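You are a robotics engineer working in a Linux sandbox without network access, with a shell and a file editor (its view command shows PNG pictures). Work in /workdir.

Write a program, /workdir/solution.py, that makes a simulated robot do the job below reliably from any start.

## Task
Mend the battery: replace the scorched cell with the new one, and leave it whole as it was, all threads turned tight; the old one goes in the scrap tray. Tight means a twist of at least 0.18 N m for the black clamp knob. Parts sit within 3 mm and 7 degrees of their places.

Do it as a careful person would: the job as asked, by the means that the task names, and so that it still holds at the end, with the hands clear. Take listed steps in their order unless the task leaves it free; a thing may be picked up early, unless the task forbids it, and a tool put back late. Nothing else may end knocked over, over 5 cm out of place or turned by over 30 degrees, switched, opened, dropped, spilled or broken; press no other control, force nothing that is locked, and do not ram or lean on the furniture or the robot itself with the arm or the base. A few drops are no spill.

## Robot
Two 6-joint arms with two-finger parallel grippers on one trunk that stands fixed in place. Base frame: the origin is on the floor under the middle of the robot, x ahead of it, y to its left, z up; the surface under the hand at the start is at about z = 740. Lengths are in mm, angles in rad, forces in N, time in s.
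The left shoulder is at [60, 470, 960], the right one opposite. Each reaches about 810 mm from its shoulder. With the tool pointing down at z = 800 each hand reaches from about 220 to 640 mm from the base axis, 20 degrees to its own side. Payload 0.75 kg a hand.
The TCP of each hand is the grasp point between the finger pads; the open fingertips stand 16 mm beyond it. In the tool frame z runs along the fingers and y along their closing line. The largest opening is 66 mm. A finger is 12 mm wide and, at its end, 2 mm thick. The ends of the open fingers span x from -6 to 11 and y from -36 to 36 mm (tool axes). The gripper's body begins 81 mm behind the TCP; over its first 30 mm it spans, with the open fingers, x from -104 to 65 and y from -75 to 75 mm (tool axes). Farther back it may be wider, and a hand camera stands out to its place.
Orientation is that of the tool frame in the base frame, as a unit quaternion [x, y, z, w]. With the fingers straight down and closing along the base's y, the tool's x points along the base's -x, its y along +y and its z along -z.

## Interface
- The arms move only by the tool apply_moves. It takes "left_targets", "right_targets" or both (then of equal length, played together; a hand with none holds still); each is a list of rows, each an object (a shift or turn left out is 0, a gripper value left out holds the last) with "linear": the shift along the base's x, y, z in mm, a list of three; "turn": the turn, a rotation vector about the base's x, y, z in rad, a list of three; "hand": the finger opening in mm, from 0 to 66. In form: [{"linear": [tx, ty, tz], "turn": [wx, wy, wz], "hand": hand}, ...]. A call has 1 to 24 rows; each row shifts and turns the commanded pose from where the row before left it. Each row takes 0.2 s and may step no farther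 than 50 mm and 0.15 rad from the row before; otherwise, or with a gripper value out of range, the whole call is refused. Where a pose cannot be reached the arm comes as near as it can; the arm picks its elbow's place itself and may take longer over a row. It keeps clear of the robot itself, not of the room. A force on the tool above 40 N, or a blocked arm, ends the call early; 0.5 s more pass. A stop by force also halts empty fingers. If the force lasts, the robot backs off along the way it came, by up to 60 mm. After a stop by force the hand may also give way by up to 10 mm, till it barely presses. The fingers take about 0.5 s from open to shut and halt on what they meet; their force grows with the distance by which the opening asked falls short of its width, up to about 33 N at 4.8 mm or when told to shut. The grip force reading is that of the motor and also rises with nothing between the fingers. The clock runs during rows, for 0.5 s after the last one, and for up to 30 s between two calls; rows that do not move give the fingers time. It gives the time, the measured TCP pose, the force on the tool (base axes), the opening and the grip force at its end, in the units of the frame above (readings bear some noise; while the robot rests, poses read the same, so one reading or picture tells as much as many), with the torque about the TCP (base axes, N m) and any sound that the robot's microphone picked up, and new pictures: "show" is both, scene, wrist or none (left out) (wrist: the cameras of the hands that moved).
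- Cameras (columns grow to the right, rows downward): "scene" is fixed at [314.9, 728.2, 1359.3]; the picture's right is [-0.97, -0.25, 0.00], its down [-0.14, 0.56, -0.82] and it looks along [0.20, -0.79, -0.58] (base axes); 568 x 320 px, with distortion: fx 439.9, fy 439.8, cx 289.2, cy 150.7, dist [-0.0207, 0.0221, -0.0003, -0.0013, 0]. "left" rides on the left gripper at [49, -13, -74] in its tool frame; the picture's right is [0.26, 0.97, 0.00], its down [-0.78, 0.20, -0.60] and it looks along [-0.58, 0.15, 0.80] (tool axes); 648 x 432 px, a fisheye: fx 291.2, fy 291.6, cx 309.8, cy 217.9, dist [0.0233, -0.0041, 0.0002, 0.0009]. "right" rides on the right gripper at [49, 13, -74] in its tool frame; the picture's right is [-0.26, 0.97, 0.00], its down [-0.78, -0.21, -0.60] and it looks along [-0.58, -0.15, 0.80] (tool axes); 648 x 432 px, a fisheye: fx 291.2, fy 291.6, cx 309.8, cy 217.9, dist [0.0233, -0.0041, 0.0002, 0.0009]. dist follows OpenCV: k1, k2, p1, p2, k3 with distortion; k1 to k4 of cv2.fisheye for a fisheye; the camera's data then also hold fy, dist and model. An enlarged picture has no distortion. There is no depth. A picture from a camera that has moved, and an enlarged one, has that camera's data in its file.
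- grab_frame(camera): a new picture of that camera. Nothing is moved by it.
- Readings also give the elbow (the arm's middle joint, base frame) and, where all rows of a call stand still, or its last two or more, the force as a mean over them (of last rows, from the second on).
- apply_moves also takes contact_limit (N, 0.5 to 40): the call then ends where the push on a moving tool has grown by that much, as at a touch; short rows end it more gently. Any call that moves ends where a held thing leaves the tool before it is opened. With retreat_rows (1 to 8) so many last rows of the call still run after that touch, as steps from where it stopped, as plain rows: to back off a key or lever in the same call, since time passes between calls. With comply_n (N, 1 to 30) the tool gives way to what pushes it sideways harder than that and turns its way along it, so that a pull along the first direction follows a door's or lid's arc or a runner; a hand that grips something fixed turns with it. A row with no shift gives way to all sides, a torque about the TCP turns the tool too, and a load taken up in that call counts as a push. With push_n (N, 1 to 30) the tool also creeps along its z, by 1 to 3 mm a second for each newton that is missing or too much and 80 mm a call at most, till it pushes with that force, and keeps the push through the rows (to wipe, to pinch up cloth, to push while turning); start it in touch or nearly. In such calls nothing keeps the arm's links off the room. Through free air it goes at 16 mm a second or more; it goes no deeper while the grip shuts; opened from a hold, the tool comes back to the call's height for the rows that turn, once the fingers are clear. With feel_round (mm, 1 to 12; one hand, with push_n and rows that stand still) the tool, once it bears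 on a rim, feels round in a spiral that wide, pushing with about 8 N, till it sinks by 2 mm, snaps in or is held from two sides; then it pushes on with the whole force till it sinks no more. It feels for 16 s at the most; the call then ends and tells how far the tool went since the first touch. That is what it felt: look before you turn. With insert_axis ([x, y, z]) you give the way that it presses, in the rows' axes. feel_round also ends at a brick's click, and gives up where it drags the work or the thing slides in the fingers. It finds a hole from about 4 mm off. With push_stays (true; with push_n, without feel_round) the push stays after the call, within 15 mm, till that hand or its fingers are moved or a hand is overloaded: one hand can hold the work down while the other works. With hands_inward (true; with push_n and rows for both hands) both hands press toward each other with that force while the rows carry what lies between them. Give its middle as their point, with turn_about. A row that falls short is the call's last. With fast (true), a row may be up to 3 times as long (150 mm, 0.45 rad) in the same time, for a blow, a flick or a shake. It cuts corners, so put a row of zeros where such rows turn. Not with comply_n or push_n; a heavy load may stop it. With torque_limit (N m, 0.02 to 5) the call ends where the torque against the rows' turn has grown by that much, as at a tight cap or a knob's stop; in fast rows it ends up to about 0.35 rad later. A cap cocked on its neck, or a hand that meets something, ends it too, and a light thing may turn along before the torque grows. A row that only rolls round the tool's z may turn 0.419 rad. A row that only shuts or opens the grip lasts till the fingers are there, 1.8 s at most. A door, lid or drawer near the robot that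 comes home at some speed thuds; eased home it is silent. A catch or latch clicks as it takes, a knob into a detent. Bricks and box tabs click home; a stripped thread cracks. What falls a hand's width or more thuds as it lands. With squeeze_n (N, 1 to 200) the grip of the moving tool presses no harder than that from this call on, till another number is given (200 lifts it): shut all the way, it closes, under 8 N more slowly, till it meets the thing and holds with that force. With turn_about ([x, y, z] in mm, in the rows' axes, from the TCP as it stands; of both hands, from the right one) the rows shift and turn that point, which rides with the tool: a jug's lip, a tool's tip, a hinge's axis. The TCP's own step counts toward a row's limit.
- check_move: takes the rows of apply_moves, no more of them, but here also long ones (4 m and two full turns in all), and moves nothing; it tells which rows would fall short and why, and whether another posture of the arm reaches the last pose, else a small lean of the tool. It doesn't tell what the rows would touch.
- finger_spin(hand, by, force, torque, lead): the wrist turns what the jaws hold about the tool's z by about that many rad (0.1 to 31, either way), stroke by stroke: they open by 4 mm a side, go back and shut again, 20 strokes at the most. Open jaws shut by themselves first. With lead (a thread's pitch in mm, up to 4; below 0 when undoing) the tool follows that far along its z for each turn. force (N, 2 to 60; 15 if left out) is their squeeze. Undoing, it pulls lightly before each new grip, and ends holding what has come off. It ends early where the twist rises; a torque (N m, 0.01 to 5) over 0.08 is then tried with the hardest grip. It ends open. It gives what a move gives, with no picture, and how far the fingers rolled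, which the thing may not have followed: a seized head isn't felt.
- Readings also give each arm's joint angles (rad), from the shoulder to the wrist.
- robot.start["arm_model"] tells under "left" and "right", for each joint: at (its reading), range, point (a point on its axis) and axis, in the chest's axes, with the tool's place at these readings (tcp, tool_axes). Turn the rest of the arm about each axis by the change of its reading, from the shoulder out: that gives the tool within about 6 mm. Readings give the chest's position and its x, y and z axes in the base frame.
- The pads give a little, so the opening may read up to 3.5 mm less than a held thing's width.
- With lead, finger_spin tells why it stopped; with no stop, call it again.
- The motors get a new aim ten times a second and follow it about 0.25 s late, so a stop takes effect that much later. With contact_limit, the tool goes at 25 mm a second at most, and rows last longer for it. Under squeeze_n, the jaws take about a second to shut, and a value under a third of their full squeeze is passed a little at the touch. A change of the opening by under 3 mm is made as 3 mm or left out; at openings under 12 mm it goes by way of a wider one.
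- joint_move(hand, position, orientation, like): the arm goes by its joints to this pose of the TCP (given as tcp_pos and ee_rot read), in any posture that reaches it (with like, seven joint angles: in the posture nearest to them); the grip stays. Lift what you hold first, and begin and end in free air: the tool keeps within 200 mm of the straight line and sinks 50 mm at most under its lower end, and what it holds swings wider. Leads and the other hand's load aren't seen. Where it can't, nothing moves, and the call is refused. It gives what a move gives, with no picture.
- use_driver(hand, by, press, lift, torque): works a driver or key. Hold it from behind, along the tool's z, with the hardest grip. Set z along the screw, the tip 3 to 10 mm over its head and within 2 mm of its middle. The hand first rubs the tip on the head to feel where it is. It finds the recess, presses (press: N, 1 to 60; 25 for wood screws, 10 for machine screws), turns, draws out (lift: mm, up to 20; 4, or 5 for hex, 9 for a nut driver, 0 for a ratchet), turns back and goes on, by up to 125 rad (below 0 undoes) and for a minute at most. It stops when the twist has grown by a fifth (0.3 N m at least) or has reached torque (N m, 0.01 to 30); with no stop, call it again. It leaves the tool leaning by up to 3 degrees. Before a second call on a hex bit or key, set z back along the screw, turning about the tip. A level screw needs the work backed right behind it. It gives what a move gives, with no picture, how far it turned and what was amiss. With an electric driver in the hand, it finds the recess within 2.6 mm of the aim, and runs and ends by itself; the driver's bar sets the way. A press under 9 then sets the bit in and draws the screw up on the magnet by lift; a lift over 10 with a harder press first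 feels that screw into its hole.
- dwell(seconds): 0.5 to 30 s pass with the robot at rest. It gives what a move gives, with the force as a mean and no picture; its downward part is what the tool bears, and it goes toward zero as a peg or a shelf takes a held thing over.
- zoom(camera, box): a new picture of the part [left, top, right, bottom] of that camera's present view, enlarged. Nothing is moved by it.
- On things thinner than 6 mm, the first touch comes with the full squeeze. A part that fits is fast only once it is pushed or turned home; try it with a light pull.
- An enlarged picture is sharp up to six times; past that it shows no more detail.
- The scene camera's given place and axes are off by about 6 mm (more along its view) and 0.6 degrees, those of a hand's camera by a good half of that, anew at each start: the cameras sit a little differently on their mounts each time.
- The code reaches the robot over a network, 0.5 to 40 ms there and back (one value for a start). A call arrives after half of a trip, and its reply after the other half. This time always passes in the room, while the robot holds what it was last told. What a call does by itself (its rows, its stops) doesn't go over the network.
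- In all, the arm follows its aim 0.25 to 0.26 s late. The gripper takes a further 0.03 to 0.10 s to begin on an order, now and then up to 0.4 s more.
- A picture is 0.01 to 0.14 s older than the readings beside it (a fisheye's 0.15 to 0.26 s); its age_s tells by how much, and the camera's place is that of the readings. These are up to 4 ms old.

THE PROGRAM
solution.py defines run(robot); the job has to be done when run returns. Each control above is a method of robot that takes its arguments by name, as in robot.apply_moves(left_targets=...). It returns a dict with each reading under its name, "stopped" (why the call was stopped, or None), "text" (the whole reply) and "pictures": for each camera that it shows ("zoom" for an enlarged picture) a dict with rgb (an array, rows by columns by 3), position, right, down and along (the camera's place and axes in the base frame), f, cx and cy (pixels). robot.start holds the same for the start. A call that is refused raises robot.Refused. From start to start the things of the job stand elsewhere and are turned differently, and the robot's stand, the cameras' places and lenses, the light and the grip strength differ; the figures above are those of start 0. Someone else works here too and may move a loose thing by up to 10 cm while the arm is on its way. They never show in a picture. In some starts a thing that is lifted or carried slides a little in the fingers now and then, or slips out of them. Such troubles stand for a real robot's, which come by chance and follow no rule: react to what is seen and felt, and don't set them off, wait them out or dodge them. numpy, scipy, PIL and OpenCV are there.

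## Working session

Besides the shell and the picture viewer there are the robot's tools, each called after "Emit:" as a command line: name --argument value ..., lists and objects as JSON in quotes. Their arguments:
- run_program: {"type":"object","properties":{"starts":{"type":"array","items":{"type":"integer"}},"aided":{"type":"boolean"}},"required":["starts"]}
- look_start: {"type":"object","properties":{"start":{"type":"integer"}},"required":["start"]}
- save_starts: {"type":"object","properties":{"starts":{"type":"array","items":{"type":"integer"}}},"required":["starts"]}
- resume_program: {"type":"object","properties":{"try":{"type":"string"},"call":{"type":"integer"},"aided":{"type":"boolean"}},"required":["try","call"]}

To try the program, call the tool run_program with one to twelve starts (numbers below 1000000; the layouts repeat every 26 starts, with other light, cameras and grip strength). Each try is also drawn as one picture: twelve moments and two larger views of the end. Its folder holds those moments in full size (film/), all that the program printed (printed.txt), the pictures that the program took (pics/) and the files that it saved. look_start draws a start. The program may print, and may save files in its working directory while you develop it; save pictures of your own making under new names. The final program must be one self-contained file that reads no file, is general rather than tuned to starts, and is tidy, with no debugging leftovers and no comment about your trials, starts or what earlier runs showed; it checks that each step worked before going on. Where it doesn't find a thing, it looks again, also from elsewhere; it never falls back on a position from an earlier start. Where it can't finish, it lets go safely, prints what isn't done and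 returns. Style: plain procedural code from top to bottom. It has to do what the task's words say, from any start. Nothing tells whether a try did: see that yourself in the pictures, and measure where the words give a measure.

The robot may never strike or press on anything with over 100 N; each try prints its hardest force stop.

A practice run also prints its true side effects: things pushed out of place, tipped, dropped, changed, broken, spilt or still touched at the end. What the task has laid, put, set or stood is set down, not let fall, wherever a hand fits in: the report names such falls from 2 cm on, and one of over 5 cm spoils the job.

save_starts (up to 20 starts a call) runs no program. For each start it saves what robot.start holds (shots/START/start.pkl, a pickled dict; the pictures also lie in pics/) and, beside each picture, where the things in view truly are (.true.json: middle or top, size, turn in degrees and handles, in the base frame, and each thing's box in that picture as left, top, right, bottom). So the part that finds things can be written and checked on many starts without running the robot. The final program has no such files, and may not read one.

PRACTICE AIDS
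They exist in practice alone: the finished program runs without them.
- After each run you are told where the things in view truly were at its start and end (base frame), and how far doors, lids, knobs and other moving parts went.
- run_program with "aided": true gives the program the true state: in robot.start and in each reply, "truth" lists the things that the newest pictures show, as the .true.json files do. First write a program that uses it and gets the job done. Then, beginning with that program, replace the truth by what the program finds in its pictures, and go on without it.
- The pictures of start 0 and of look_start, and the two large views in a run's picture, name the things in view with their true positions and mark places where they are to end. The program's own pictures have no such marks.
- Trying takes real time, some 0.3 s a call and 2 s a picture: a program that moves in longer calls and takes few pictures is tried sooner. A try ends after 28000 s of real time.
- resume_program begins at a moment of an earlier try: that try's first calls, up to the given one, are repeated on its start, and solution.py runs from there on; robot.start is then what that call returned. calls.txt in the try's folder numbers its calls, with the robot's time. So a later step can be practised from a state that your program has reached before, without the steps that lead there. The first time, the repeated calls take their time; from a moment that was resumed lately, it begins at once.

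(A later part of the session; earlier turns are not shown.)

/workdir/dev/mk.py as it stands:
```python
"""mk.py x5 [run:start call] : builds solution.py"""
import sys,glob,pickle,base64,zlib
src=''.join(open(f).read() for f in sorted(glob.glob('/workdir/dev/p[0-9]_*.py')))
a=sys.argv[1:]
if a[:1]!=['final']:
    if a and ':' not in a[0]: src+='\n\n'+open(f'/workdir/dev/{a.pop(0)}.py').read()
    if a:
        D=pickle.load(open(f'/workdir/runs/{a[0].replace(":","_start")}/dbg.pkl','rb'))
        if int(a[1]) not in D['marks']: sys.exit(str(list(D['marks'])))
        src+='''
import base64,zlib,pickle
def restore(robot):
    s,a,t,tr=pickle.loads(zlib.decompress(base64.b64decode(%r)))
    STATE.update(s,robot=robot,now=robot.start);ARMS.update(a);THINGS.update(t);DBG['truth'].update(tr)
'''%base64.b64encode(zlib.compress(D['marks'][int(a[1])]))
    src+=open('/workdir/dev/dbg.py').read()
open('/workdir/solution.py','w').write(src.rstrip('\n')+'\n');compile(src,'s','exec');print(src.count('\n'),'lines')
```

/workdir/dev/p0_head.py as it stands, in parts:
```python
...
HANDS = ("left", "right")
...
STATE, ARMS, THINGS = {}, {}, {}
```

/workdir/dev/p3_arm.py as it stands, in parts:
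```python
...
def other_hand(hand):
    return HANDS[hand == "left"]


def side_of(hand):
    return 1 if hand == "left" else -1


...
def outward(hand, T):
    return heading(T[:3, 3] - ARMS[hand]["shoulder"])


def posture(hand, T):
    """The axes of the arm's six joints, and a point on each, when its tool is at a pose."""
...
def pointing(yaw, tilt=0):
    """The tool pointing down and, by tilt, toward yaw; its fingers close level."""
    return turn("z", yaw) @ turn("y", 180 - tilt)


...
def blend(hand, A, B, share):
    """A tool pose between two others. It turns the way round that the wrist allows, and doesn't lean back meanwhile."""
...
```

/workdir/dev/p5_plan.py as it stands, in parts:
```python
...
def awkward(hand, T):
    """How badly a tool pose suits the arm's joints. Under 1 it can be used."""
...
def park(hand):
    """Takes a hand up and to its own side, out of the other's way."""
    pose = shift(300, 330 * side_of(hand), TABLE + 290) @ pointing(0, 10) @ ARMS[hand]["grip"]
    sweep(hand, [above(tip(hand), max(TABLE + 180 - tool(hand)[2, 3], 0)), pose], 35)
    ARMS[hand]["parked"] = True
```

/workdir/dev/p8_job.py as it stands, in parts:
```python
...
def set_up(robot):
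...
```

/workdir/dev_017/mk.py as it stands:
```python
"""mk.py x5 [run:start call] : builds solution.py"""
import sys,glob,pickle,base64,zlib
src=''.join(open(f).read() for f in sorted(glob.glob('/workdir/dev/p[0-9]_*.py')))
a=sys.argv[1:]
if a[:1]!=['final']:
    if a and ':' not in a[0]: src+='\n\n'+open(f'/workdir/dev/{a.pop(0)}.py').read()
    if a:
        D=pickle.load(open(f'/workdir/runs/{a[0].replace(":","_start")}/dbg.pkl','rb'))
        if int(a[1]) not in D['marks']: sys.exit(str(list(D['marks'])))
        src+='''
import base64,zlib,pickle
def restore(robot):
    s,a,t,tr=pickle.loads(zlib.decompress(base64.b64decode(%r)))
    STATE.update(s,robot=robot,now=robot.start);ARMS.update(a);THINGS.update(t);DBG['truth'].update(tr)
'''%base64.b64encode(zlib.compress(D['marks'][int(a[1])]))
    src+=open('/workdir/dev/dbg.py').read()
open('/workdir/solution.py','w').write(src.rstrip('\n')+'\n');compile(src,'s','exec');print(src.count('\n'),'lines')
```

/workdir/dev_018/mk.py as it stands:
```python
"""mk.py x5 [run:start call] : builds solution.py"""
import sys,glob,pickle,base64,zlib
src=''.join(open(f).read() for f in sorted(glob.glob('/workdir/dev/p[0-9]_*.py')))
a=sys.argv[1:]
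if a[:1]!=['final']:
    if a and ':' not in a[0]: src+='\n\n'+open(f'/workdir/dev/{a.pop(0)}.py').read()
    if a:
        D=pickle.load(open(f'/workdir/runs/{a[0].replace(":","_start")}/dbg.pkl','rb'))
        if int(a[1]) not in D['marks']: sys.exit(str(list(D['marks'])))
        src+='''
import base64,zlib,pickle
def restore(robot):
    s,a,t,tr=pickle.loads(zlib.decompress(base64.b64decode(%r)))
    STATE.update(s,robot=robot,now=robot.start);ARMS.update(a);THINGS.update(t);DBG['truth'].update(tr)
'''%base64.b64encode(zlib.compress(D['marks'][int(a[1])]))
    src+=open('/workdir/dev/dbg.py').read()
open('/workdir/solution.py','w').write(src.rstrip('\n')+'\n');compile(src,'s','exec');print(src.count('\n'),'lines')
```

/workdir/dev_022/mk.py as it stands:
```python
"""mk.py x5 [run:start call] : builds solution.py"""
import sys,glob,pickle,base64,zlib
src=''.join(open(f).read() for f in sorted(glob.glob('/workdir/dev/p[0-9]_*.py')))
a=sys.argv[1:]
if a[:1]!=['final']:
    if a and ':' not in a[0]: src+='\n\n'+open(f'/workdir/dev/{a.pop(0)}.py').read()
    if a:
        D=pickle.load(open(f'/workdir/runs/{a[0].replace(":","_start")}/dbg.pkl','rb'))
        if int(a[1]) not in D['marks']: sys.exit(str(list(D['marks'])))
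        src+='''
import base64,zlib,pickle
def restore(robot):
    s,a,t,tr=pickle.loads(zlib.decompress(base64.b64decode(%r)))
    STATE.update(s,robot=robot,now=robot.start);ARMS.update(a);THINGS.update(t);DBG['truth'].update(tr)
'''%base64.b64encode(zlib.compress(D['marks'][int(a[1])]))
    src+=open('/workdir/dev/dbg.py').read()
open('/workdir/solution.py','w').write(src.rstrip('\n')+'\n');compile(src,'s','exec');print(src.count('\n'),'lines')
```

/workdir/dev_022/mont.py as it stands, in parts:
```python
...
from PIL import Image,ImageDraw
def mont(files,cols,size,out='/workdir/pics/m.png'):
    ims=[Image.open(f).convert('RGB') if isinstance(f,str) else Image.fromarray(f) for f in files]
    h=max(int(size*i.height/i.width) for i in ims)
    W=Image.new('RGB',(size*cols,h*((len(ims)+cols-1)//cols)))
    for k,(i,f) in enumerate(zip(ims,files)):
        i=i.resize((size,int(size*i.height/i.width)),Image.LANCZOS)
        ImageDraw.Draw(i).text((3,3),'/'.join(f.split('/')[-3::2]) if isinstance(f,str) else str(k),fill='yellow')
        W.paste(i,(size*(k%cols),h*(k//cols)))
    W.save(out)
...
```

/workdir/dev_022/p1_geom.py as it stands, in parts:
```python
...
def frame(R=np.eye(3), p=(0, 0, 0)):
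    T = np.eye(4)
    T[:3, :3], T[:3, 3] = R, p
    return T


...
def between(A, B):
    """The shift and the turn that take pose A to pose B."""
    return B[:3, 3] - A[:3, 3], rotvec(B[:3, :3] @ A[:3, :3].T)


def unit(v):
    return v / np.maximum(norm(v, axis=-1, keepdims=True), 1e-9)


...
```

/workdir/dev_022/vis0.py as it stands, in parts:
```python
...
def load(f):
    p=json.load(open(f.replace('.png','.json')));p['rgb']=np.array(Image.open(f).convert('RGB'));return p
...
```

```bash
cd /workdir; dev/sm 023; W=190 dev/lg 023:48 '>>' 150 '^       st|^     fit|^     error|^  sight_battery|^  go_ex|^  rise'
```

```text
== 023_start48/printed.txt
!! the lid has slipped out of the fingers
Mishap: the right hand doesn't come to rest where it should.
   not sighted lid 90 0.46
Mishap: the lid is nowhere to be seen.
Mishap: the right arm was stopped: stopped in row 8 (right hand): the force on the tool passed its limit at 40 N (the readings are from after the stop
Mishap: the right arm was stopped: stopped in row 14 (right hand): the arm was blocked; the commanded pose is now the measured one.
Mishap: the right arm was stopped: stopped in row 10 (right hand): the arm was blocked; the commanded pose is now the measured one.
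!! False
!! Traceback (most recent call last):
  File "solution.py", line 1850, in run
  File "solution.py", line 1771, in run
  File "solution.py", line 1827, in g
  File "solution.py", line 1378, in fetch
  File "solution.py", line 1827, in g
  File "solution.py", line 1314, in pick_up
  File "solution.py", line 1827, in g
  File "solution.py", line 893, in travel
  File "solution.py", line 562, in sweep
  File "solution.py", line 899, in park
  File "solution.py", line 571, in sweep
  File "solution.py", line 451, in play_rows
    raise RuntimeError(f"the {hand} arm was stopped: {stopped}")
RuntimeError: the right arm was stopped: stopped in row 10 (right hand): the arm was blocked; the commanded pose is now the measured one

>> fetch ['lid', 'left'] call 1 t 282.6 real 3
>> pick_up ['left', 'lid'] call 1 t 282.6 real 3
 lean 2 at [318. 115. 739.] tool yaw -31 tilt 2
 travel [66] 1+1 -> [-145. 61.3 85.8] ax [-0.5 0.4] yaw -83.7 F [-0.6, -0.6, 1.7] Mz 0.11 w 66.0 lead [5 -7 -1 3 -2 4]
 close_on ['lid'] 13+1 -> [-147.4 63.8 21. ] ax [-0.4 0.2] yaw -83.5 F [-3.0, 4.2, 0.8] Mz 0.07 w 55.4 lead [-3 -16 -10 0 -4 3]
!! the lid has slipped out of the fingers
>> recover ['left', 'lid'] call 19 t 310.0 real 41
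>> find ['left', 'lid'] call 21 t 313.9 real 45
 travel [66] 21+1 -> [-88.1 58.9 159.7] ax [9.6 -10.9] yaw -48.5 F [5.0, -4.8, -0.6] Mz -0.05 w 66.0 lead [-7 -32 -3 4 3 -13]
 spot ['lid'] 22+4 -> True [-88.1 58.9 159.7] ax [9.6 -10.9] yaw -48.5 F [5.0, -4.8, -0.6] Mz -0.05 w 66.0 lead [-7 -32 -3 4 3 -13]
 at [272.94 63.82 753.9 ] -133 lean 180
>> fetch ['lid', 'left'] call 26 t 316.5 real 64
 travel [66] 26+2 -> [-166.7 -156.7 289.7] ax [17.9 8.2] yaw 23.7 F [-2.1, -5.3, -2.1] Mz -0.08 w 66.0 lead [6 2 -32 -4 8 -4]
 take_bearings [False] 29+1 -> True [-184.9 -160.2 291.3] ax [17.8 9.8] yaw 26.0 F [-2.1, -5.3, -2.1] Mz -0.08 w 66.0 lead [6 2 -32 -4 8 -4]
 battery [461.37 46.73 740. ] -1.1 offsets [0. -0.04 -0.09 0.16 -0.81 0.21]
 travel [66] 30+1 -> [-167.2 -24.4 291.7] ax [17.5 8.8] yaw 26.4 F [-3.7, -9.4, -3.1] Mz -0.06 w 66.0 lead [5 -2 -28 -1 4 -9]
 take_bearings [False] 32+1 -> True [-158.7 -25.2 292.6] ax [17.4 8.8] yaw 26.9 F [-3.7, -9.4, -3.1] Mz -0.06 w 66.0 lead [5 -2 -28 -1 4 -9]
 battery [461.37 46.73 740. ] -1.1 offsets [0. -0.13 -0.06 1.23 -1.5 -3.7 ]
 travel [66] 33+1 -> [-169.8 97.7 289.7] ax [23.6 27.5] yaw 31.2 F [-3.1, -11.8, -2.3] Mz 0.07 w 66.0 lead [3 -18 -2 -5 -15 10]
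 take_bearings [False] 35+1 -> True [-162.3 98.7 289.8] ax [23.1 27.1] yaw 30.5 F [-3.1, -11.8, -2.3] Mz 0.07 w 66.0 lead [3 -18 -2 -5 -15 10]
 battery [461.37 46.73 740. ] -1.1 offsets [-0. -0.31 0.08 1.92 -1.46 -4.88]
>> pick_up ['right', 'lid'] call 36 t 337.8 real 94
 lean 180 at [273. 64. 754.] tool yaw 70 tilt 50
 travel [66] 36+1 -> [-154. -22.5 59.5] ax [-32.8 29. ] yaw -221.4 F [-4.4, -4.4, 3.0] Mz 0.01 w 66.0 lead [-5 -3 -25 8 10 -1]
 close_on ['lid'] 45+1 -> [-182.8 10.6 18. ] ax [-32.2 30.2] yaw -222.8 F [0.3, 1.8, 3.5] Mz 0.01 w 55.4 lead [-4 -14 -8 -1 0 -5]
>> put_aside ['right', 'left', 0] call 48 t 356.6 real 120
 travel [] 48+2 -> [-132.9 -113.1 112.2] ax [-49.1 29.6] yaw -31.1 F [0.2, 1.2, 1.5] Mz 0.01 w 55.4 lead [-1 -10 -4 10 1 -2]
>> set_down ['right'] call 53 t 369.0 real 145
 lower [] 54+3 -> -0.0 [-133.1 -112.3 28. ] ax [-48.8 30.1] yaw -31.7 F [-5.1, -5.5, 7.5] Mz 0.01 w 55.4 lead [2 -3 -12 4 -1 -3]
 let_go [] 57+3 -> [-129.3 -113.7 33.6] ax [-31.1 19.1] yaw -30.8 F [-0.7, -0.6, 1.9] Mz -0.01 w 66.0 lead [3 -10 -11 1 6 3]
>> pick_up ['right', 'lid'] call 62 t 381.8 real 162
 lean 90 at [326. -62. 769.] tool yaw 88 tilt 40
 travel [66] 62+2 -> [-180.9 -82.2 90.2] ax [31.3 -18.7] yaw -211.7 F [0.2, 0.0, 2.0] Mz -0.03 w 66.0 lead [6 -1 0 -12 -7 13]
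 # 66 apply_moves None ["right hand out of reach, approached as far as the arm can: row 2 (row 2: the arm would meet the robot's body; short by 8.0 mm and 0.0 rad)"]
 # 67 apply_moves None ["right hand out of reach, approached as far as the arm can: row 2 (row 2: the arm would meet the robot's body; short by 8.0 mm and 0.0 rad)"]
 # 68 apply_moves None ["right hand out of reach, approached as far as the arm can: row 2 (row 2: the arm would meet the robot's body; short by 8.0 mm and 0.0 rad)"]
 # 69 apply_moves None ["right hand out of reach, approached as far as the arm can: row 2 (row 2: the arm would meet the robot's body; short by 7.0 mm and 0.017 rad)"]
 # 70 apply_moves None ["right hand out of reach, approached as far as the arm can: row 2 (row 2: the arm would meet the robot's body; short by 8.0 mm and 0.017 rad)"]
 # 71 apply_moves None ["right hand out of reach, approached as far as the arm can: row 2 (row 2: the arm would meet the robot's body; short by 8.0 mm and 0.017 rad)"]
 # 72 apply_moves None ["right hand out of reach, approached as far as the arm can: row 2 (row 2: the arm would meet the robot's body; short by 8.0 mm and 0.0 rad)"]
 # 73 apply_moves None ["right hand out of reach, approached as far as the arm can: row 2 (row 2: the arm would meet the robot's body; short by 8.0 mm and 0.0 rad)"]
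 # 74 apply_moves None ["right hand out of reach, approached as far as the arm can: row 2 (row 2: the arm would meet the robot's body; short by 7.0 mm and 0.0 rad)"]
 # 75 apply_moves None ["right hand out of reach, approached as far as the arm can: row 2 (row 2: the arm would meet the robot's body; short by 7.0 mm and 0.0 rad)"]
 # 76 apply_moves None ["right hand out of reach, approached as far as the arm can: row 1 (row 1: the arm would meet the robot's body; short by 3.0 mm and 0.0 rad)"]
 # 77 apply_moves None ["right hand out of reach, approached as far as the arm can: row 2 (row 2: the arm would meet the robot's body; short by 8.0 mm and 0.0 rad)"]
 # 78 apply_moves None ["right hand out of reach, approached as far as the arm can: row 2 (row 2: the arm would meet the robot's body; short by 7.0 mm and 0.0 rad)"]
 # 79 apply_moves None ["right hand out of reach, approached as far as the arm can: row 2 (row 2: the arm would meet the robot's body; short by 7.0 mm and 0.0 rad)"]
 # 80 apply_moves None ["right hand out of reach, approached as far as the arm can: row 2 (row 2: the arm would meet the robot's body; short by 7.0 mm and 0.0 rad)"]
 # 81 apply_moves None ["right hand out of reach, approached as far as the arm can: row 1 (row 1: the arm would meet the robot's body; short by 4.0 mm and 0.0 rad)"]
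Mishap: the right hand doesn't come to rest where it should.
>> recover ['left', 'lid'] call 81 t 406.8 real 187
>> find ['left', 'lid'] call 82 t 409.7 real 189
 # 83 apply_moves None ['right hand out of reach, approached as far as the arm can: row 5 (row 5: the arm is stretched; short by 5.0 mm and 0.0 rad)']
 # 84 apply_moves None ['right hand out of reach, approached as far as the arm can: row 4 (row 4: joint 5 at its end (1 is at the shoulder); short by 12.0 mm and 0.122 rad)']
 travel [66] 82+3 -> [-164.2 -46.4 164.5] ax [7.1 -13. ] yaw -61.9 F [-2.7, 6.9, -0.7] Mz 0.07 w 66.0 lead [-7 -10 -21 -3 5 4]
 spot ['lid'] 85+3 -> True [-164.2 -46.4 164.5] ax [7.1 -13. ] yaw -61.9 F [-2.7, 6.9, -0.7] Mz 0.07 w 66.0 lead [-7 -10 -21 -3 5 4]
 at [477.27 6.91 848.72] 169 lean 64
>> fetch ['lid', 'left'] call 88 t 417.0 real 206
>> pick_up ['left', 'lid'] call 88 t 417.0 real 206
 lean 64 at [477. 7. 849.] tool yaw -140 tilt 14
 travel [66] 88+1 -> [-13.4 -39.4 169.3] ax [13.2 0.1] yaw -187.6 F [8.6, -13.3, 0.6] Mz 0.07 w 66.0 lead [3 -48 14 4 -11 -2]
 not sighted lid 90 0.46
>> find ['left', 'lid'] call 91 t 428.8 real 217
 # 92 apply_moves None ['left hand out of reach, approached as far as the arm can: row 4 (row 4: the arm is stretched; short by 1.0 mm and 0.07 rad)']
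 travel [66] 91+2 -> [-16. -39.2 201.2] ax [10.9 0.8] yaw -181.0 F [-1.5, 2.6, 1.3] Mz -0.05 w 66.0 lead [127 -180891030880375872 365337404239201984 -6587172072755937 -180801047407100672 -37
 spot ['lid'] 93+5 -> False [-16. -39.2 201.2] ax [10.9 0.8] yaw -181.0 F [-1.5, 2.6, 1.3] Mz -0.05 w 66.0 lead [127 -180891030880375872 365337404239201984 -6587172072755937 -180801047407100
 # 99 apply_moves None ['left hand out of reach, approached as far as the arm can: row 2 (row 2: the arm is stretched; short by 7.0 mm and 0.14 rad)']
 # 100 apply_moves None ['left hand out of reach, approached as far as the arm can: row 1 (row 1: the arm is stretched; short by 2.0 mm and 0.07 rad)']
 travel [66] 98+2 -> [-13.9 -36.5 188.5] ax [10.8 2.1] yaw -184.6 F [4.2, -5.0, -0.2] Mz -0.13 w 66.0 lead [-111 -218 485 154 -193 2859]
 spot ['lid'] 100+5 -> False [-13.9 -36.5 188.5] ax [10.8 2.1] yaw -184.6 F [4.2, -5.0, -0.2] Mz -0.13 w 66.0 lead [-111 -218 485 154 -193 2859]
 # 106 apply_moves None ['left hand out of reach, approached as far as the arm can: row 19 (row 19: the arm is stretched; short by 3.0 mm and 0.07 rad)']
 # 107 apply_moves None ['left hand out of reach, approached as far as the arm can: row 1 (row 1: the arm is stretched; short by 5.0 mm and 0.105 rad)']
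 travel [66] 105+2 -> [13.2 -29.7 207.1] ax [13.8 -1.3] yaw -38.5 F [2.8, -4.0, -1.0] Mz -0.05 w 66.0 lead [154 -372504723326410944 752290735141342976 -8987511806532963 -371703691225599360 -
 spot ['lid'] 107+2 -> False [13.2 -29.7 207.1] ax [13.8 -1.3] yaw -38.5 F [2.8, -4.0, -1.0] Mz -0.05 w 66.0 lead [154 -372504723326410944 752290735141342976 -8987511806532963 -3717036912255
 # 110 apply_moves None ['left hand out of reach, approached as far as the arm can: row 1 (row 1: the arm is stretched; short by 10.0 mm and 0.122 rad)']
 travel [66] 109+1 -> [13.3 -28.3 219.4] ax [14.5 -1.8] yaw -37.7 F [-2.2, 4.1, 1.0] Mz -0.1 w 66.0 lead [-95 -289716935665054656 585152675350350464 -7450956465388054 -288966820368204160 -61
 spot ['lid'] 110+2 -> False [13.3 -28.3 219.4] ax [14.5 -1.8] yaw -37.7 F [-2.2, 4.1, 1.0] Mz -0.1 w 66.0 lead [-95 -289716935665054656 585152675350350464 -7450956465388054 -288966820368204
 # 113 apply_moves None ['left hand out of reach, approached as far as the arm can: row 3 (row 3: the arm is stretched; short by 8.0 mm and 0.122 rad)']
 travel [66] 112+2 -> [29.4 -11.2 200.7] ax [14.5 -4.6] yaw -65.5 F [5.7, -6.8, 0.9] Mz -0.03 w 66.0 lead [159 -323 720 -269 -724 1427]
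 spot ['lid'] 114+2 -> False [29.4 -11.2 200.7] ax [14.5 -4.6] yaw -65.5 F [5.7, -6.8, 0.9] Mz -0.03 w 66.0 lead [159 -323 720 -269 -724 1427]
 # 117 apply_moves None ['left hand out of reach, approached as far as the arm can: row 3 (row 3: the arm is stretched; short by 3.0 mm and 0.07 rad)']
 travel [66] 116+1 -> [19.6 -11.9 220.1] ax [14. 0.6] yaw -47.5 F [-4.6, 5.9, -0.6] Mz -0.06 w 66.0 lead [-206 -6233 12160 -231 -5911 -1999]
 spot ['lid'] 117+2 -> False [19.6 -11.9 220.1] ax [14. 0.6] yaw -47.5 F [-4.6, 5.9, -0.6] Mz -0.06 w 66.0 lead [-206 -6233 12160 -231 -5911 -1999]
 # 120 apply_moves None ['left hand out of reach, approached as far as the arm can: row 1 (row 1: the arm is stretched; short by 39.0 mm and 0.087 rad)']
 travel [66] 119+1 -> [20.3 -12.7 218.8] ax [14.1 0.6] yaw -47.2 F [0.1, 0.6, 0.6] Mz 0.04 w 66.0 lead [10 -45446 91204 -1552 -44713 -11088]
 spot ['lid'] 120+2 -> False [20.3 -12.7 218.8] ax [14.1 0.6] yaw -47.2 F [0.1, 0.6, 0.6] Mz 0.04 w 66.0 lead [10 -45446 91204 -1552 -44713 -11088]
 # 123 apply_moves None ['left hand out of reach, approached as far as the arm can: row 1 (row 1: the arm is stretched; short by 42.0 mm and 0.07 rad)']
 travel [66] 122+1 -> [20.2 -12.8 217. ] ax [14. 0.6] yaw -47.4 F [-3.3, 2.8, 0.9] Mz 0.08 w 66.0 lead [172 -9909 19522 -317 -9542 -2663]
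 spot ['lid'] 123+2 -> False [20.2 -12.8 217. ] ax [14. 0.6] yaw -47.4 F [-3.3, 2.8, 0.9] Mz 0.08 w 66.0 lead [172 -9909 19522 -317 -9542 -2663]
 # 126 apply_moves None ['left hand out of reach, approached as far as the arm can: row 1 (row 1: the arm is stretched; short by 38.0 mm and 0.105 rad)']
 travel [66] 125+1 -> [20.7 -13.7 216.2] ax [14.1 0.5] yaw -47.4 F [1.1, -1.4, 1.0] Mz 0.06 w 66.0 lead [-42 -7327 14449 -286 -7088 -2211]
 spot ['lid'] 126+2 -> False [20.7 -13.7 216.2] ax [14.1 0.5] yaw -47.4 F [1.1, -1.4, 1.0] Mz 0.06 w 66.0 lead [-42 -7327 14449 -286 -7088 -2211]
 # 129 apply_moves None ['left hand out of reach, approached as far as the arm can: row 1 (row 1: the arm is stretched; short by 21.0 mm and 0.122 rad)']
 travel [66] 128+1 -> [20.3 -13.1 215.1] ax [13.9 0.8] yaw -48.2 F [-1.7, 1.1, 0.6] Mz 0.08 w 66.0 lead [-227 -135392875020463568 273453333453459072 -4783731714791749 -134413415787785008 -31
 spot ['lid'] 129+2 -> False [20.3 -13.1 215.1] ax [13.9 0.8] yaw -48.2 F [-1.7, 1.1, 0.6] Mz 0.08 w 66.0 lead [-227 -135392875020463568 273453333453459072 -4783731714791749 -134413415787785
 # 132 apply_moves None ['left hand out of reach, approached as far as the arm can: row 2 (row 2: the arm is stretched; short by 30.0 mm and 0.105 rad)']
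 travel [66] 131+1 -> [48. 26.9 195.2] ax [13.2 6.4] yaw -55.4 F [-5.1, 4.4, -0.2] Mz 0.06 w 66.0 lead [-459 -5227 10029 -388 -4724 -2331]
 spot ['lid'] 132+2 -> False [48. 26.9 195.2] ax [13.2 6.4] yaw -55.4 F [-5.1, 4.4, -0.2] Mz 0.06 w 66.0 lead [-459 -5227 10029 -388 -4724 -2331]
 # 135 apply_moves None ['left hand out of reach, approached as far as the arm can: row 1 (row 1: the arm is stretched; short by 42.0 mm and 0.07 rad)']
 travel [66] 134+1 -> [48.5 26.2 194.1] ax [13.3 6.3] yaw -55.7 F [-3.1, 3.6, 0.0] Mz 0.05 w 66.0 lead [-223 -16412 32498 -891 -15611 -5363]
 spot ['lid'] 135+2 -> False [48.5 26.2 194.1] ax [13.3 6.3] yaw -55.7 F [-3.1, 3.6, 0.0] Mz 0.05 w 66.0 lead [-223 -16412 32498 -891 -15611 -5363]
 # 138 apply_moves None ['left hand out of reach, approached as far as the arm can: row 1 (row 1: the arm is stretched; short by 41.0 mm and 0.07 rad)']
 # 139 apply_moves None ['right hand out of reach, approached as far as the arm can: row 1 (row 1: joint 5 at its end (1 is at the shoulder); short by 20.0 mm and 0.122 rad)']
 # 140 apply_moves None ['right hand out of reach, approached as far as the arm can: row 1 (row 1: joint 5 at its end (1 is at the shoulder); short by 10.0 mm and 0.052 rad)']
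 travel [66] 137+3 -> [-222.9 -67.2 346.9] ax [29.6 -21.5] yaw -237.2 F [-2.0, -6.4, -1.2] Mz 0.0 w 66.0 lead [-580 -1458 3140 1814 -1407 2812]
 spot ['lid'] 140+4 -> False [-222.9 -67.2 346.9] ax [29.6 -21.5] yaw -237.2 F [-2.0, -6.4, -1.2] Mz 0.0 w 66.0 lead [-580 -1458 3140 1814 -1407 2812]
 # 145 apply_moves None ['right hand out of reach, approached as far as the arm can: row 1 (row 1: joint 5 at its end (1 is at the shoulder); short by 18.0 mm and 0.087 rad)']
 travel [66] 144+2 -> [-226.2 -66.3 345.4] ax [30.7 -22.2] yaw -234.8 F [0.3, 1.4, -0.8] Mz 0.04 w 66.0 lead [-694 -2177 4421 2322 -2052 2572]
 spot ['lid'] 146+3 -> False [-226.2 -66.3 345.4] ax [30.7 -22.2] yaw -234.8 F [0.3, 1.4, -0.8] Mz 0.04 w 66.0 lead [-694 -2177 4421 2322 -2052 2572]
 # 150 apply_moves None ['right hand out of reach, approached as far as the arm can: row 1 (row 1: joint 5 at its end (1 is at the shoulder); short by 30.0 mm and 0.087 rad)']
 # 151 apply_moves None ['right hand out of reach, approached as far as the arm can: row 1 (row 1: joint 5 at its end (1 is at the shoulder); short by 7.0 mm and 0.052 rad)']
 travel [66] 149+2 -> [-233.4 -66.5 346.6] ax [31.9 -23.1] yaw -236.0 F [-0.2, 5.7, 1.5] Mz 0.04 w 66.0 lead [-525 1117 -1814 239 488 1364]
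 spot ['lid'] 151+4 -> False [-233.4 -66.5 346.6] ax [31.9 -23.1] yaw -236.0 F [-0.2, 5.7, 1.5] Mz 0.04 w 66.0 lead [-525 1117 -1814 239 488 1364]
 # 156 apply_moves None ['right hand out of reach, approached as far as the arm can: row 15 (row 15: the arm is stretched; short by 13.0 mm and 0.105 rad)']
 travel [66] 155+2 -> [-303.8 -96.9 455.1] ax [30.8 24.1] yaw -118.2 F [-1.1, 6.4, 4.2] Mz -0.12 w 66.0 lead [-1225 125 569 789 -830 1161]
 spot ['lid'] 157+3 -> False [-303.8 -96.9 455.1] ax [30.8 24.1] yaw -118.2 F [-1.1, 6.4, 4.2] Mz -0.12 w 66.0 lead [-1225 125 569 789 -830 1161]
 # 161 apply_moves None ['right hand out of reach, approached as far as the arm can: row 4 (row 4: joint 6 at its end (1 is at the shoulder); short by 23.0 mm and 0.087 rad)']
 # 162 apply_moves None ['right hand out of reach, approached as far as the arm can: row 8 (row 8: joint 5 at its end (1 is at the shoulder); short by 10.0 mm and 0.14 rad)']
 # 163 apply_moves None ['right hand out of reach, approached as far as the arm can: row 1 (row 1: joint 5 at its end (1 is at the shoulder); short by 8.0 mm and 0.105 rad)']
 travel [66] 160+3 -> [-350.9 -85.6 481.9] ax [35.2 0.1] yaw -137.1 F [-0.1, -3.1, -0.8] Mz 0.05 w 66.0 lead [-750 -12278 25501 8173 -8910 11213]
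 spot ['lid'] 163+3 -> False [-350.9 -85.6 481.9] ax [35.2 0.1] yaw -137.1 F [-0.1, -3.1, -0.8] Mz 0.05 w 66.0 lead [-750 -12278 25501 8173 -8910 11213]
 # 167 apply_moves None ['right hand out of reach, approached as far as the arm can: row 1 (row 1: joint 5 at its end (1 is at the shoulder); short by 37.0 mm and 0.122 rad)']
 # 168 apply_moves None ['right hand out of reach, approached as far as the arm can: row 1 (row 1: joint 5 at its end (1 is at the shoulder); short by 7.0 mm and 0.105 rad)']
 travel [66] 166+2 -> [-351.3 -84. 475.6] ax [35.3 -1.1] yaw -139.0 F [-0.6, 0.6, -0.7] Mz 0.11 w 66.0 lead [-337 -7062 14651 4612 -5470 4548]
 spot ['lid'] 168+3 -> False [-351.3 -84. 475.6] ax [35.3 -1.1] yaw -139.0 F [-0.6, 0.6, -0.7] Mz 0.11 w 66.0 lead [-337 -7062 14651 4612 -5470 4548]
 # 172 apply_moves None ['right hand out of reach, approached as far as the arm can: row 1 (row 1: joint 5 at its end (1 is at the shoulder); short by 11.0 mm and 0.105 rad)']
 # 173 apply_moves None ['right hand out of reach, approached as far as the arm can: row 1 (row 1: joint 5 at its end (1 is at the shoulder); short by 2.0 mm and 0.07 rad)']
 # 174 apply_moves None ['right hand out of reach, approached as far as the arm can: row 2 (row 2: joint 5 at its end (1 is at the shoulder); short by 3.0 mm and 0.07 rad)']
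 travel [66] 171+3 -> [-342.3 -92.5 461.2] ax [36. -6.5] yaw -153.1 F [-1.8, 10.2, 6.5] Mz 0.09 w 66.0 lead [-215 -3706 7473 2041 -3132 569]
 spot ['lid'] 174+3 -> False [-342.3 -92.5 461.2] ax [36. -6.5] yaw -153.1 F [-1.8, 10.2, 6.5] Mz 0.09 w 66.0 lead [-215 -3706 7473 2041 -3132 569]
 # 178 apply_moves None ['right hand out of reach, approached as far as the arm can: row 1 (row 1: joint 5 at its end (1 is at the shoulder); short by 13.0 mm and 0.122 rad)']
 # 179 apply_moves None ['right hand out of reach, approached as far as the arm can: row 1 (row 1: joint 5 at its end (1 is at the shoulder); short by 4.0 mm and 0.07 rad)']
 # 180 apply_moves None ['right hand out of reach, approached as far as the arm can: row 2 (row 2: joint 5 at its end (1 is at the shoulder); short by 12.0 mm and 0.14 rad)']
 travel [66] 177+3 -> [-330.6 -99.6 452.6] ax [36.1 -10. ] yaw -162.6 F [-1.3, 8.0, 4.5] Mz 0.09 w 66.0 lead [-451 -2744 5534 1410 -2718 -644]
 spot ['lid'] 180+3 -> False [-330.6 -99.6 452.6] ax [36.1 -10. ] yaw -162.6 F [-1.3, 8.0, 4.5] Mz 0.09 w 66.0 lead [-451 -2744 5534 1410 -2718 -644]
 # 184 apply_moves None ['right hand out of reach, approached as far as the arm can: row 1 (row 1: joint 5 at its end (1 is at the shoulder); short by 15.0 mm and 0.122 rad)']
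 # 185 apply_moves None ['right hand out of reach, approached as far as the arm can: row 1 (row 1: joint 5 at its end (1 is at the shoulder); short by 4.0 mm and 0.07 rad)']
 # 186 apply_moves None ['right hand out of reach, approached as far as the arm can: row 1 (row 1: joint 5 at its end (1 is at the shoulder); short by 6.0 mm and 0.07 rad)']
 travel [66] 183+3 -> [-324.9 -102.9 451.7] ax [36. -11.] yaw -167.4 F [-0.6, 3.5, 3.6] Mz 0.07 w 66.0 lead [-363 -873 2434 183 -1831 -2092]
 spot ['lid'] 186+4 -> False [-324.9 -102.9 451.7] ax [36. -11.] yaw -167.4 F [-0.6, 3.5, 3.6] Mz 0.07 w 66.0 lead [-363 -873 2434 183 -1831 -2092]
 # 191 apply_moves None ['right hand out of reach, approached as far as the arm can: row 1 (row 1: joint 5 at its end (1 is at the shoulder); short by 14.0 mm and 0.122 rad)']
 # 192 apply_moves None ['right hand out of reach, approached as far as the arm can: row 1 (row 1: joint 5 at its end (1 is at the shoulder); short by 6.0 mm and 0.07 rad)']
 # 193 apply_moves None ['right hand out of reach, approached as far as the arm can: row 1 (row 1: joint 5 at its end (1 is at the shoulder); short by 7.0 mm and 0.07 rad)']
 travel [66] 190+3 -> [-320. -103.3 449. ] ax [35.4 -11.8] yaw -172.2 F [-0.6, -4.4, -3.6] Mz 0.03 w 66.0 lead [-53 606 208 -1178 -1016 -2801]
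 spot ['lid'] 193+4 -> False [-320. -103.3 449. ] ax [35.4 -11.8] yaw -172.2 F [-0.6, -4.4, -3.6] Mz 0.03 w 66.0 lead [-53 606 208 -1178 -1016 -2801]
 # 198 apply_moves None ['right hand out of reach, approached as far as the arm can: row 1 (row 1: joint 5 at its end (1 is at the shoulder); short by 9.0 mm and 0.07 rad)']
 # 199 apply_moves None ['right hand out of reach, approached as far as the arm can: row 1 (row 1: joint 5 at its end (1 is at the shoulder); short by 4.0 mm and 0.07 rad)']
 # 200 apply_moves None ['right hand out of reach, approached as far as the arm can: row 1 (row 1: joint 5 at its end (1 is at the shoulder); short by 8.0 mm and 0.105 rad)']
 travel [66] 197+3 -> [-323.8 -106.3 442.3] ax [34. -12.1] yaw -176.4 F [-0.6, -1.0, -1.5] Mz 0.11 w 66.0 lead [-518 1639 -2696 474 937 2036]
 spot ['lid'] 200+3 -> False [-323.8 -106.3 442.3] ax [34. -12.1] yaw -176.4 F [-0.6, -1.0, -1.5] Mz 0.11 w 66.0 lead [-518 1639 -2696 474 937 2036]
```

View /workdir/runs/023_start48/film.png

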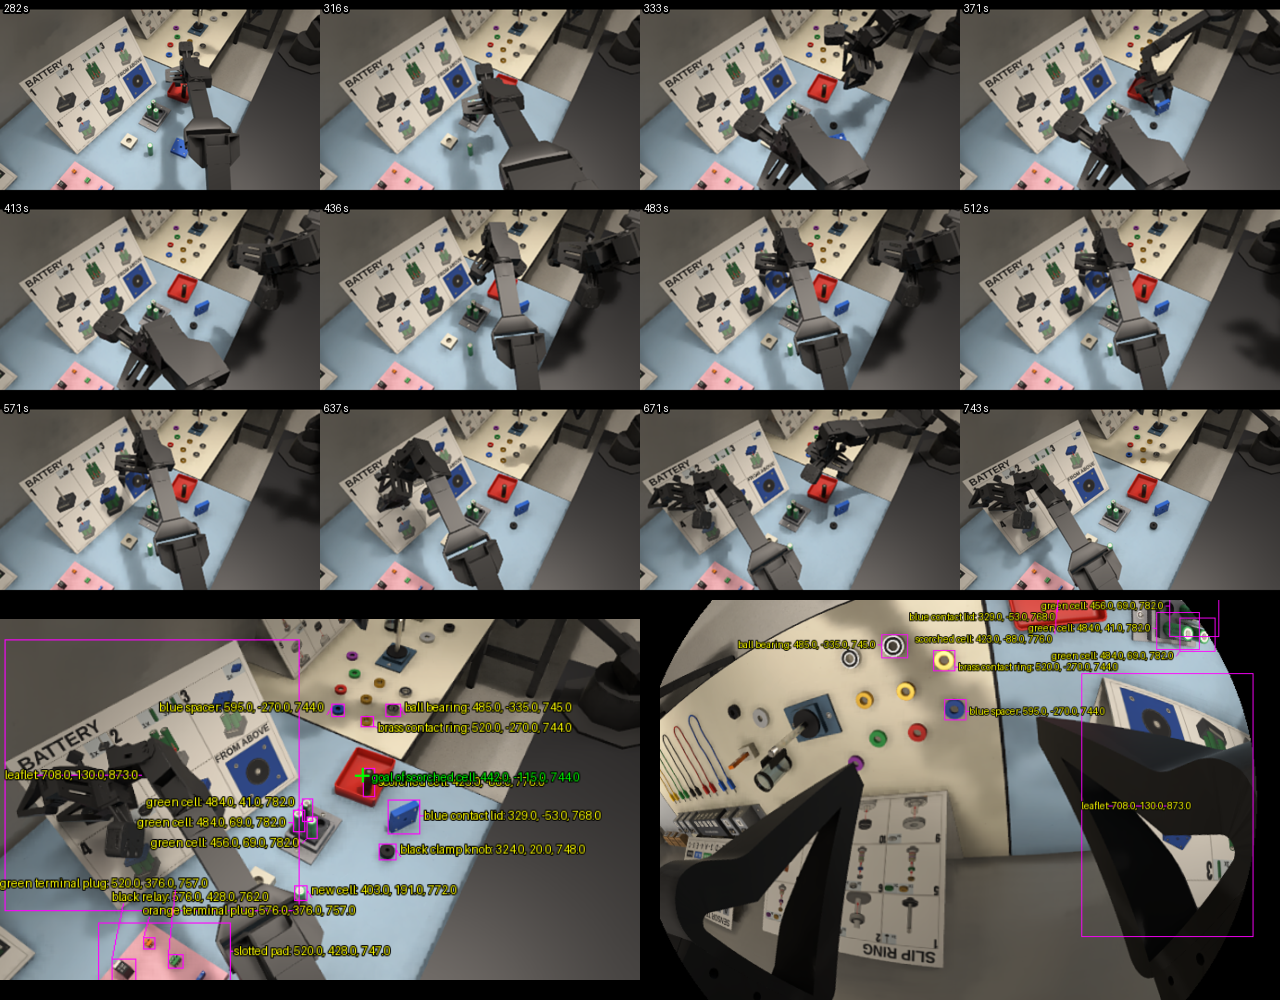

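```bash
cd /workdir; grep -c "out of reach" runs/01[89]_*/printed.txt runs/022_*/printed.txt | grep -v ':0'; grep -h "out of reach" runs/01[89]_*/printed.txt runs/022_*/printed.txt | cut -c1-220 | head; python3 - <<'E'
import pickle,numpy as np
s=pickle.load(open('/workdir/shots/0/start.pkl','rb'))
m=s['arm_model']['left']
for k,v in m.items(): print(k,np.round(v,2).tolist())
E
cat > dev/x9.py <<'E'
def run(robot):
    set_up(robot)
    import re
    rng=np.random.default_rng(1);out=[]
    for h in HANDS: ARMS[h]['parked']=True
    for h in HANDS:
        park(other_hand(h));park(h)
        for k in range(450):
            p=np.array([rng.uniform(200,520),side_of(h)*rng.uniform(-150,450),rng.choice([765,800,870])])
            yaw=rng.uniform(-130,130);tilt=rng.uniform(-55,60)
            T=frame(p=p)@pointing(outward(h,frame(p=p))+yaw,tilt)
            if awkward(h,T)>2.5: continue
            path=[blend(h,ARMS[h]['command'],T,s) for s in np.linspace(0,1,7)]
            rows=[dict(zip(('linear','turn'),[v.tolist() for v in between(A,B)])) for A,B in zip(path,path[1:])]
            r=robot.check_move(**{h+'_targets':rows})
            if len(out)<3: print('!!',{k:v for k,v in r.items() if k!='truth'})
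            out.append((h,T,yaw,tilt,awkward(h,T),r['text']))
    pickle.dump((out,ARMS),open('probe.pkl','wb'))
E
python3 dev/mk.py x9
```

```text
runs/018_start33/printed.txt:1
runs/019_start56/printed.txt:1
   # 354 apply_moves None ['left hand out of reach, approached as far as the arm can: row 1 (row 1: the arm is stretched; short by 0.0 mm and 0.07 rad)']
   # 128 apply_moves None ['left hand out of reach, approached as far as the arm can: row 12 (row 12: the arm is stretched; short by 3.0 mm and 0.122 rad)']
at [0.5, 0.06, 0.0, 1.62, 0.0, 1.49, 0.5]
range [[-3.05, 3.05], [-1.82, 1.22], [0.0, 0.0], [0.03, 3.11], [-3.05, 3.05], [-1.83, 2.2], [-3.05, 3.05]]
point [[60.0, 470.0, -48.0], [60.0, 470.0, 0.0], [60.0, 470.0, 0.0], [126.9, 433.5, 296.2], [301.6, 338.3, 275.7], [388.9, 290.7, 265.5], [386.9, 291.6, 160.8]]
axis [[0.0, 0.0, -1.0], [0.48, 0.88, 0.0], [0.0, 0.0, 0.0], [0.48, 0.88, 0.0], [-0.87, 0.48, 0.1], [0.48, 0.88, -0.0], [0.02, -0.01, 1.0]]
1855 linesTraceback (most recent call last):
  File "<stdin>", line 4, in <module>
    return _wrapfunc(a, 'round', decimals=decimals, out=out)
    return _wrapit(obj, method, *args, **kwds)
    result = getattr(arr, method)(*args, **kwds)
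numpy._core._exceptions._UFuncOutputCastingError: Cannot cast ufunc 'multiply' output from dtype('float64') to dtype('bool') with casting rule 'same_kind'
```

Emit:
run_program --starts '[0]' --aided true

```text
start 0: the program ran to its end; ended at 11 s after 632 calls; force stops 0; side effects: none; picture: runs/024_start0/film.png
truly, at the start (base frame, mm): green cell middle [534.0, 169.0, 782.0], turned -90.0 degrees; green cell middle [506.0, 169.0, 782.0], turned -90.0 degrees; new cell middle [604.0, 181.0, 772.0], turned 6.0 degrees; blue contact lid middle [520.0, 155.0, 817.0], turned -90.0 degrees; black clamp knob middle [520.0, 155.0, 832.0], turned -90.0 degrees; scorched cell middle [506.0, 141.0, 782.0], turned -90.0 degrees; scrap top [464.0, -9.0, 744.0], turned -70.0 degrees; scrap tray middle [464.0, -9.0, 754.0], turned -70.0 degrees; cell stand middle [540.0, 295.0, 750.0], turned -90.0 degrees; battery case middle [520.0, 155.0, 790.0], turned -90.0 degrees; blue blade fuse middle [518.0, 476.0, 758.0], turned -90.0 degrees; brass contact ring middle [570.0, -170.0, 744.0], turned -90.0 degrees; ball bearing middle [535.0, -235.0, 745.0], turned -90.0 degrees; green terminal plug middle [570.0, 476.0, 757.0], turned -90.0 degrees; green terminal plug middle [570.0, 528.0, 757.0], turned 90.0 degrees; orange terminal plug middle [626.0, 476.0, 757.0], turned -90.0 degrees
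truly, at the end (base frame, mm): green cell middle [534.0, 169.0, 782.0], turned -90.0 degrees; green cell middle [534.0, 141.0, 782.0], turned -90.0 degrees; green cell middle [506.0, 169.0, 782.0], turned -90.0 degrees; new cell middle [604.0, 181.0, 772.0], turned 6.0 degrees; blue contact lid middle [520.0, 155.0, 817.0], turned -90.0 degrees; black clamp knob middle [520.0, 155.0, 832.0], turned -90.0 degrees; scorched cell middle [506.0, 141.0, 782.0], turned -90.0 degrees; scrap top [464.0, -9.0, 744.0], turned -70.0 degrees; cell stand middle [540.0, 295.0, 750.0], turned -90.0 degrees; ball bearing middle [535.0, -305.0, 745.0], turned -90.0 degrees; ball bearing middle [535.0, -235.0, 745.0], turned -90.0 degrees; battery case middle [520.0, 155.0, 790.0], turned -90.0 degrees; green terminal plug middle [570.0, 476.0, 757.0], turned -90.0 degrees; slip ring rotor middle [615.0, -420.0, 804.0], turned -90.0 degrees; brass contact ring middle [605.0, -305.0, 744.0], turned -90.0 degrees; brass contact ring middle [570.0, -170.0, 744.0], turned -90.0 degrees
```

```bash
cd /workdir; grep '!!' runs/024_start0/printed.txt | cut -c1-500; cat > dev/an24.py <<'E'
import pickle,glob,re,collections
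exec(''.join(open(f).read() for f in sorted(glob.glob('/workdir/dev/p[0-9]_*.py'))))
np.set_printoptions(precision=0,suppress=True,linewidth=200)
out,A=pickle.load(open('/workdir/runs/024_start0/probe.pkl','rb'));ARMS.update(A)
C=collections.Counter();rows=[]
for h,T,yaw,tilt,aw,text in out:
    m=re.findall(r'row (\d): ([^;]*);',text)
    last=[b for a,b in m if a=='6']
    k=(aw<1,last[0][:30] if last else 'way:'+m[0][1][:30] if m else 'ok');C[k]+=1
    rows.append((h,T,yaw,tilt,aw,k[1],text))
if __name__=='__main__':
  for k in sorted(C): print(k,C[k])
  print([r[6] for r in rows if r[5]!='ok'][:2])
E
python3 dev/an24.py
```

```text
!! {'stopped': None, 'text': 'every row is in reach', 'every row is in reach': '', 'pictures': {}}
!! {'stopped': None, 'text': 'every row is in reach', 'every row is in reach': '', 'pictures': {}}
!! {'stopped': None, 'text': 'every row is in reach', 'every row is in reach': '', 'pictures': {}}
(np.False_, 'joint 2 at its end (1 is at th') 15
(np.False_, 'ok') 62
(np.False_, "the arm would meet the robot's") 6
(np.False_, "way:the arm would meet the robot's") 2
(np.True_, 'joint 2 at its end (1 is at th') 11
(np.True_, 'ok') 491
(np.True_, "the arm would meet the robot's") 38
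(np.True_, "way:the arm would meet the robot's") 1
['left hand would fall short: row 6 (row 6: joint 2 at its end (1 is at the shoulder); short by 5.0 mm and 0.035 rad; no clear posture reaches the last pose from here; it does with the tool turned by [-0.122, -0.227, 0.07] rad about the base axes)', "left hand would fall short: row 6 (row 6: the arm would meet the robot's body; short by 24.0 mm and 0.122 rad; no clear posture reaches the last pose from here; it does with the tool turned by [-0.454, 0.262, 0.0] rad about the base axes)"]
```

```bash
cd /workdir; cat > dev/an24b.py <<'E'
from an24 import *
import matplotlib;matplotlib.use('Agg')
E
cd dev; python3 -c "import matplotlib" 2>&1 | tail -1; cat > an24b.py <<'E'
from an24 import *
im=np.full((900,1000,3),255,np.uint8)
for h,T,yaw,tilt,aw,k,text in rows:
    axes,piv=posture(h,T);w=piv[3].copy();w[1]*=side_of(h)
    c=(0,0,255) if k.startswith('the arm') else (255,0,0) if k.startswith('joint') else (0,200,200) if k!='ok' else (0,160,0)
    cv2.circle(im,(int(w[1]+300),int(700-w[0])),4,c,-1 if aw<1 else 1)
    if k.startswith('joint'): print('j2',round(norm(piv[3]-piv[0])),w,round(aw,1),piv[2]-piv[0],round(np.arctan2((piv[2]-piv[0])@unit((piv[3]-piv[0])*[1,1,0]),(piv[2]-piv[0])[2]),2))
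for g in range(-300,800,100):
    cv2.line(im,(g+300,0),(g+300,900),(200,200,200));cv2.line(im,(0,700-g),(1000,700-g),(200,200,200));cv2.putText(im,str(g),(g+300,890),0,.5,0);cv2.putText(im,str(g),(0,700-g),0,.5,0)
cv2.imwrite('/workdir/pics/m.png',im)
E
python3 an24b.py
```

```text
ModuleNotFoundError: No module named 'matplotlib'
j2 608 [560. 124. 985.] 1.2 [ 253. -175.   12.] 1.53
j2 588 [592. 230. 890.] 1.0 [ 277. -125.   38.] 1.45
j2 612 [449.  -2. 984.] 1.2 [ 198. -241.   12.] 1.53
j2 596 [272. -85. 923.] 0.5 [ 108. -284.   37.] 1.45
j2 613 [ 355.  -58. 1057.] 1.5 [ 150. -270.   50.] 1.41
j2 605 [479.  36. 917.] 2.4 [ 213. -220.   -4.] 1.58
j2 611 [555. 114. 985.] 1.1 [ 252. -181.   13.] 1.53
j2 594 [468.  41. 912.] 0.1 [ 209. -220.   35.] 1.46
j2 606 [347. -64. 964.] 0.6 [ 145. -270.    2.] 1.56
j2 611 [452.   2. 996.] 1.1 [ 199. -238.   18.] 1.51
j2 594 [576. 179. 912.] 0.2 [ 265. -149.   35.] 1.46
j2 601 [280. -90. 944.] 0.3 [111. 283.  29.] 1.48
j2 608 [370. -52. 913.] 0.7 [157. 264. -24.] 1.65
j2 618 [ 235. -123.  963.] 2.2 [ 90. 305.   2.] 1.57
j2 611 [342. -72. 993.] 1.2 [143. 276.  17.] 1.52
j2 602 [413. -18. 955.] 0.3 [178. 247.  32.] 1.47
j2 615 [ 288.  -92. 1065.] 2.1 [117. 287.  54.] 1.4
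j2 616 [466.   6. 959.] 1.9 [208. 238.  -1.] 1.57
j2 616 [319. -89. 957.] 1.7 [133. 287.  -2.] 1.58
j2 603 [340. -59. 886.] 0.3 [143. 270.  -6.] 1.59
j2 613 [ 396.  -41. 1003.] 1.4 [171. 261.  22.] 1.5
j2 605 [407. -25. 983.] 0.5 [175. 249.  31.] 1.47
j2 610 [487.  35. 959.] 1.0 [217. 221.  -0.] 1.57
j2 612 [568. 130. 990.] 1.3 [258. 173.  15.] 1.52
j2 618 [532.  71. 960.] 2.0 [243. 205.   0.] 1.57
j2 588 [280. -71. 887.] 0.1 [114. 281.  36.] 1.45
```

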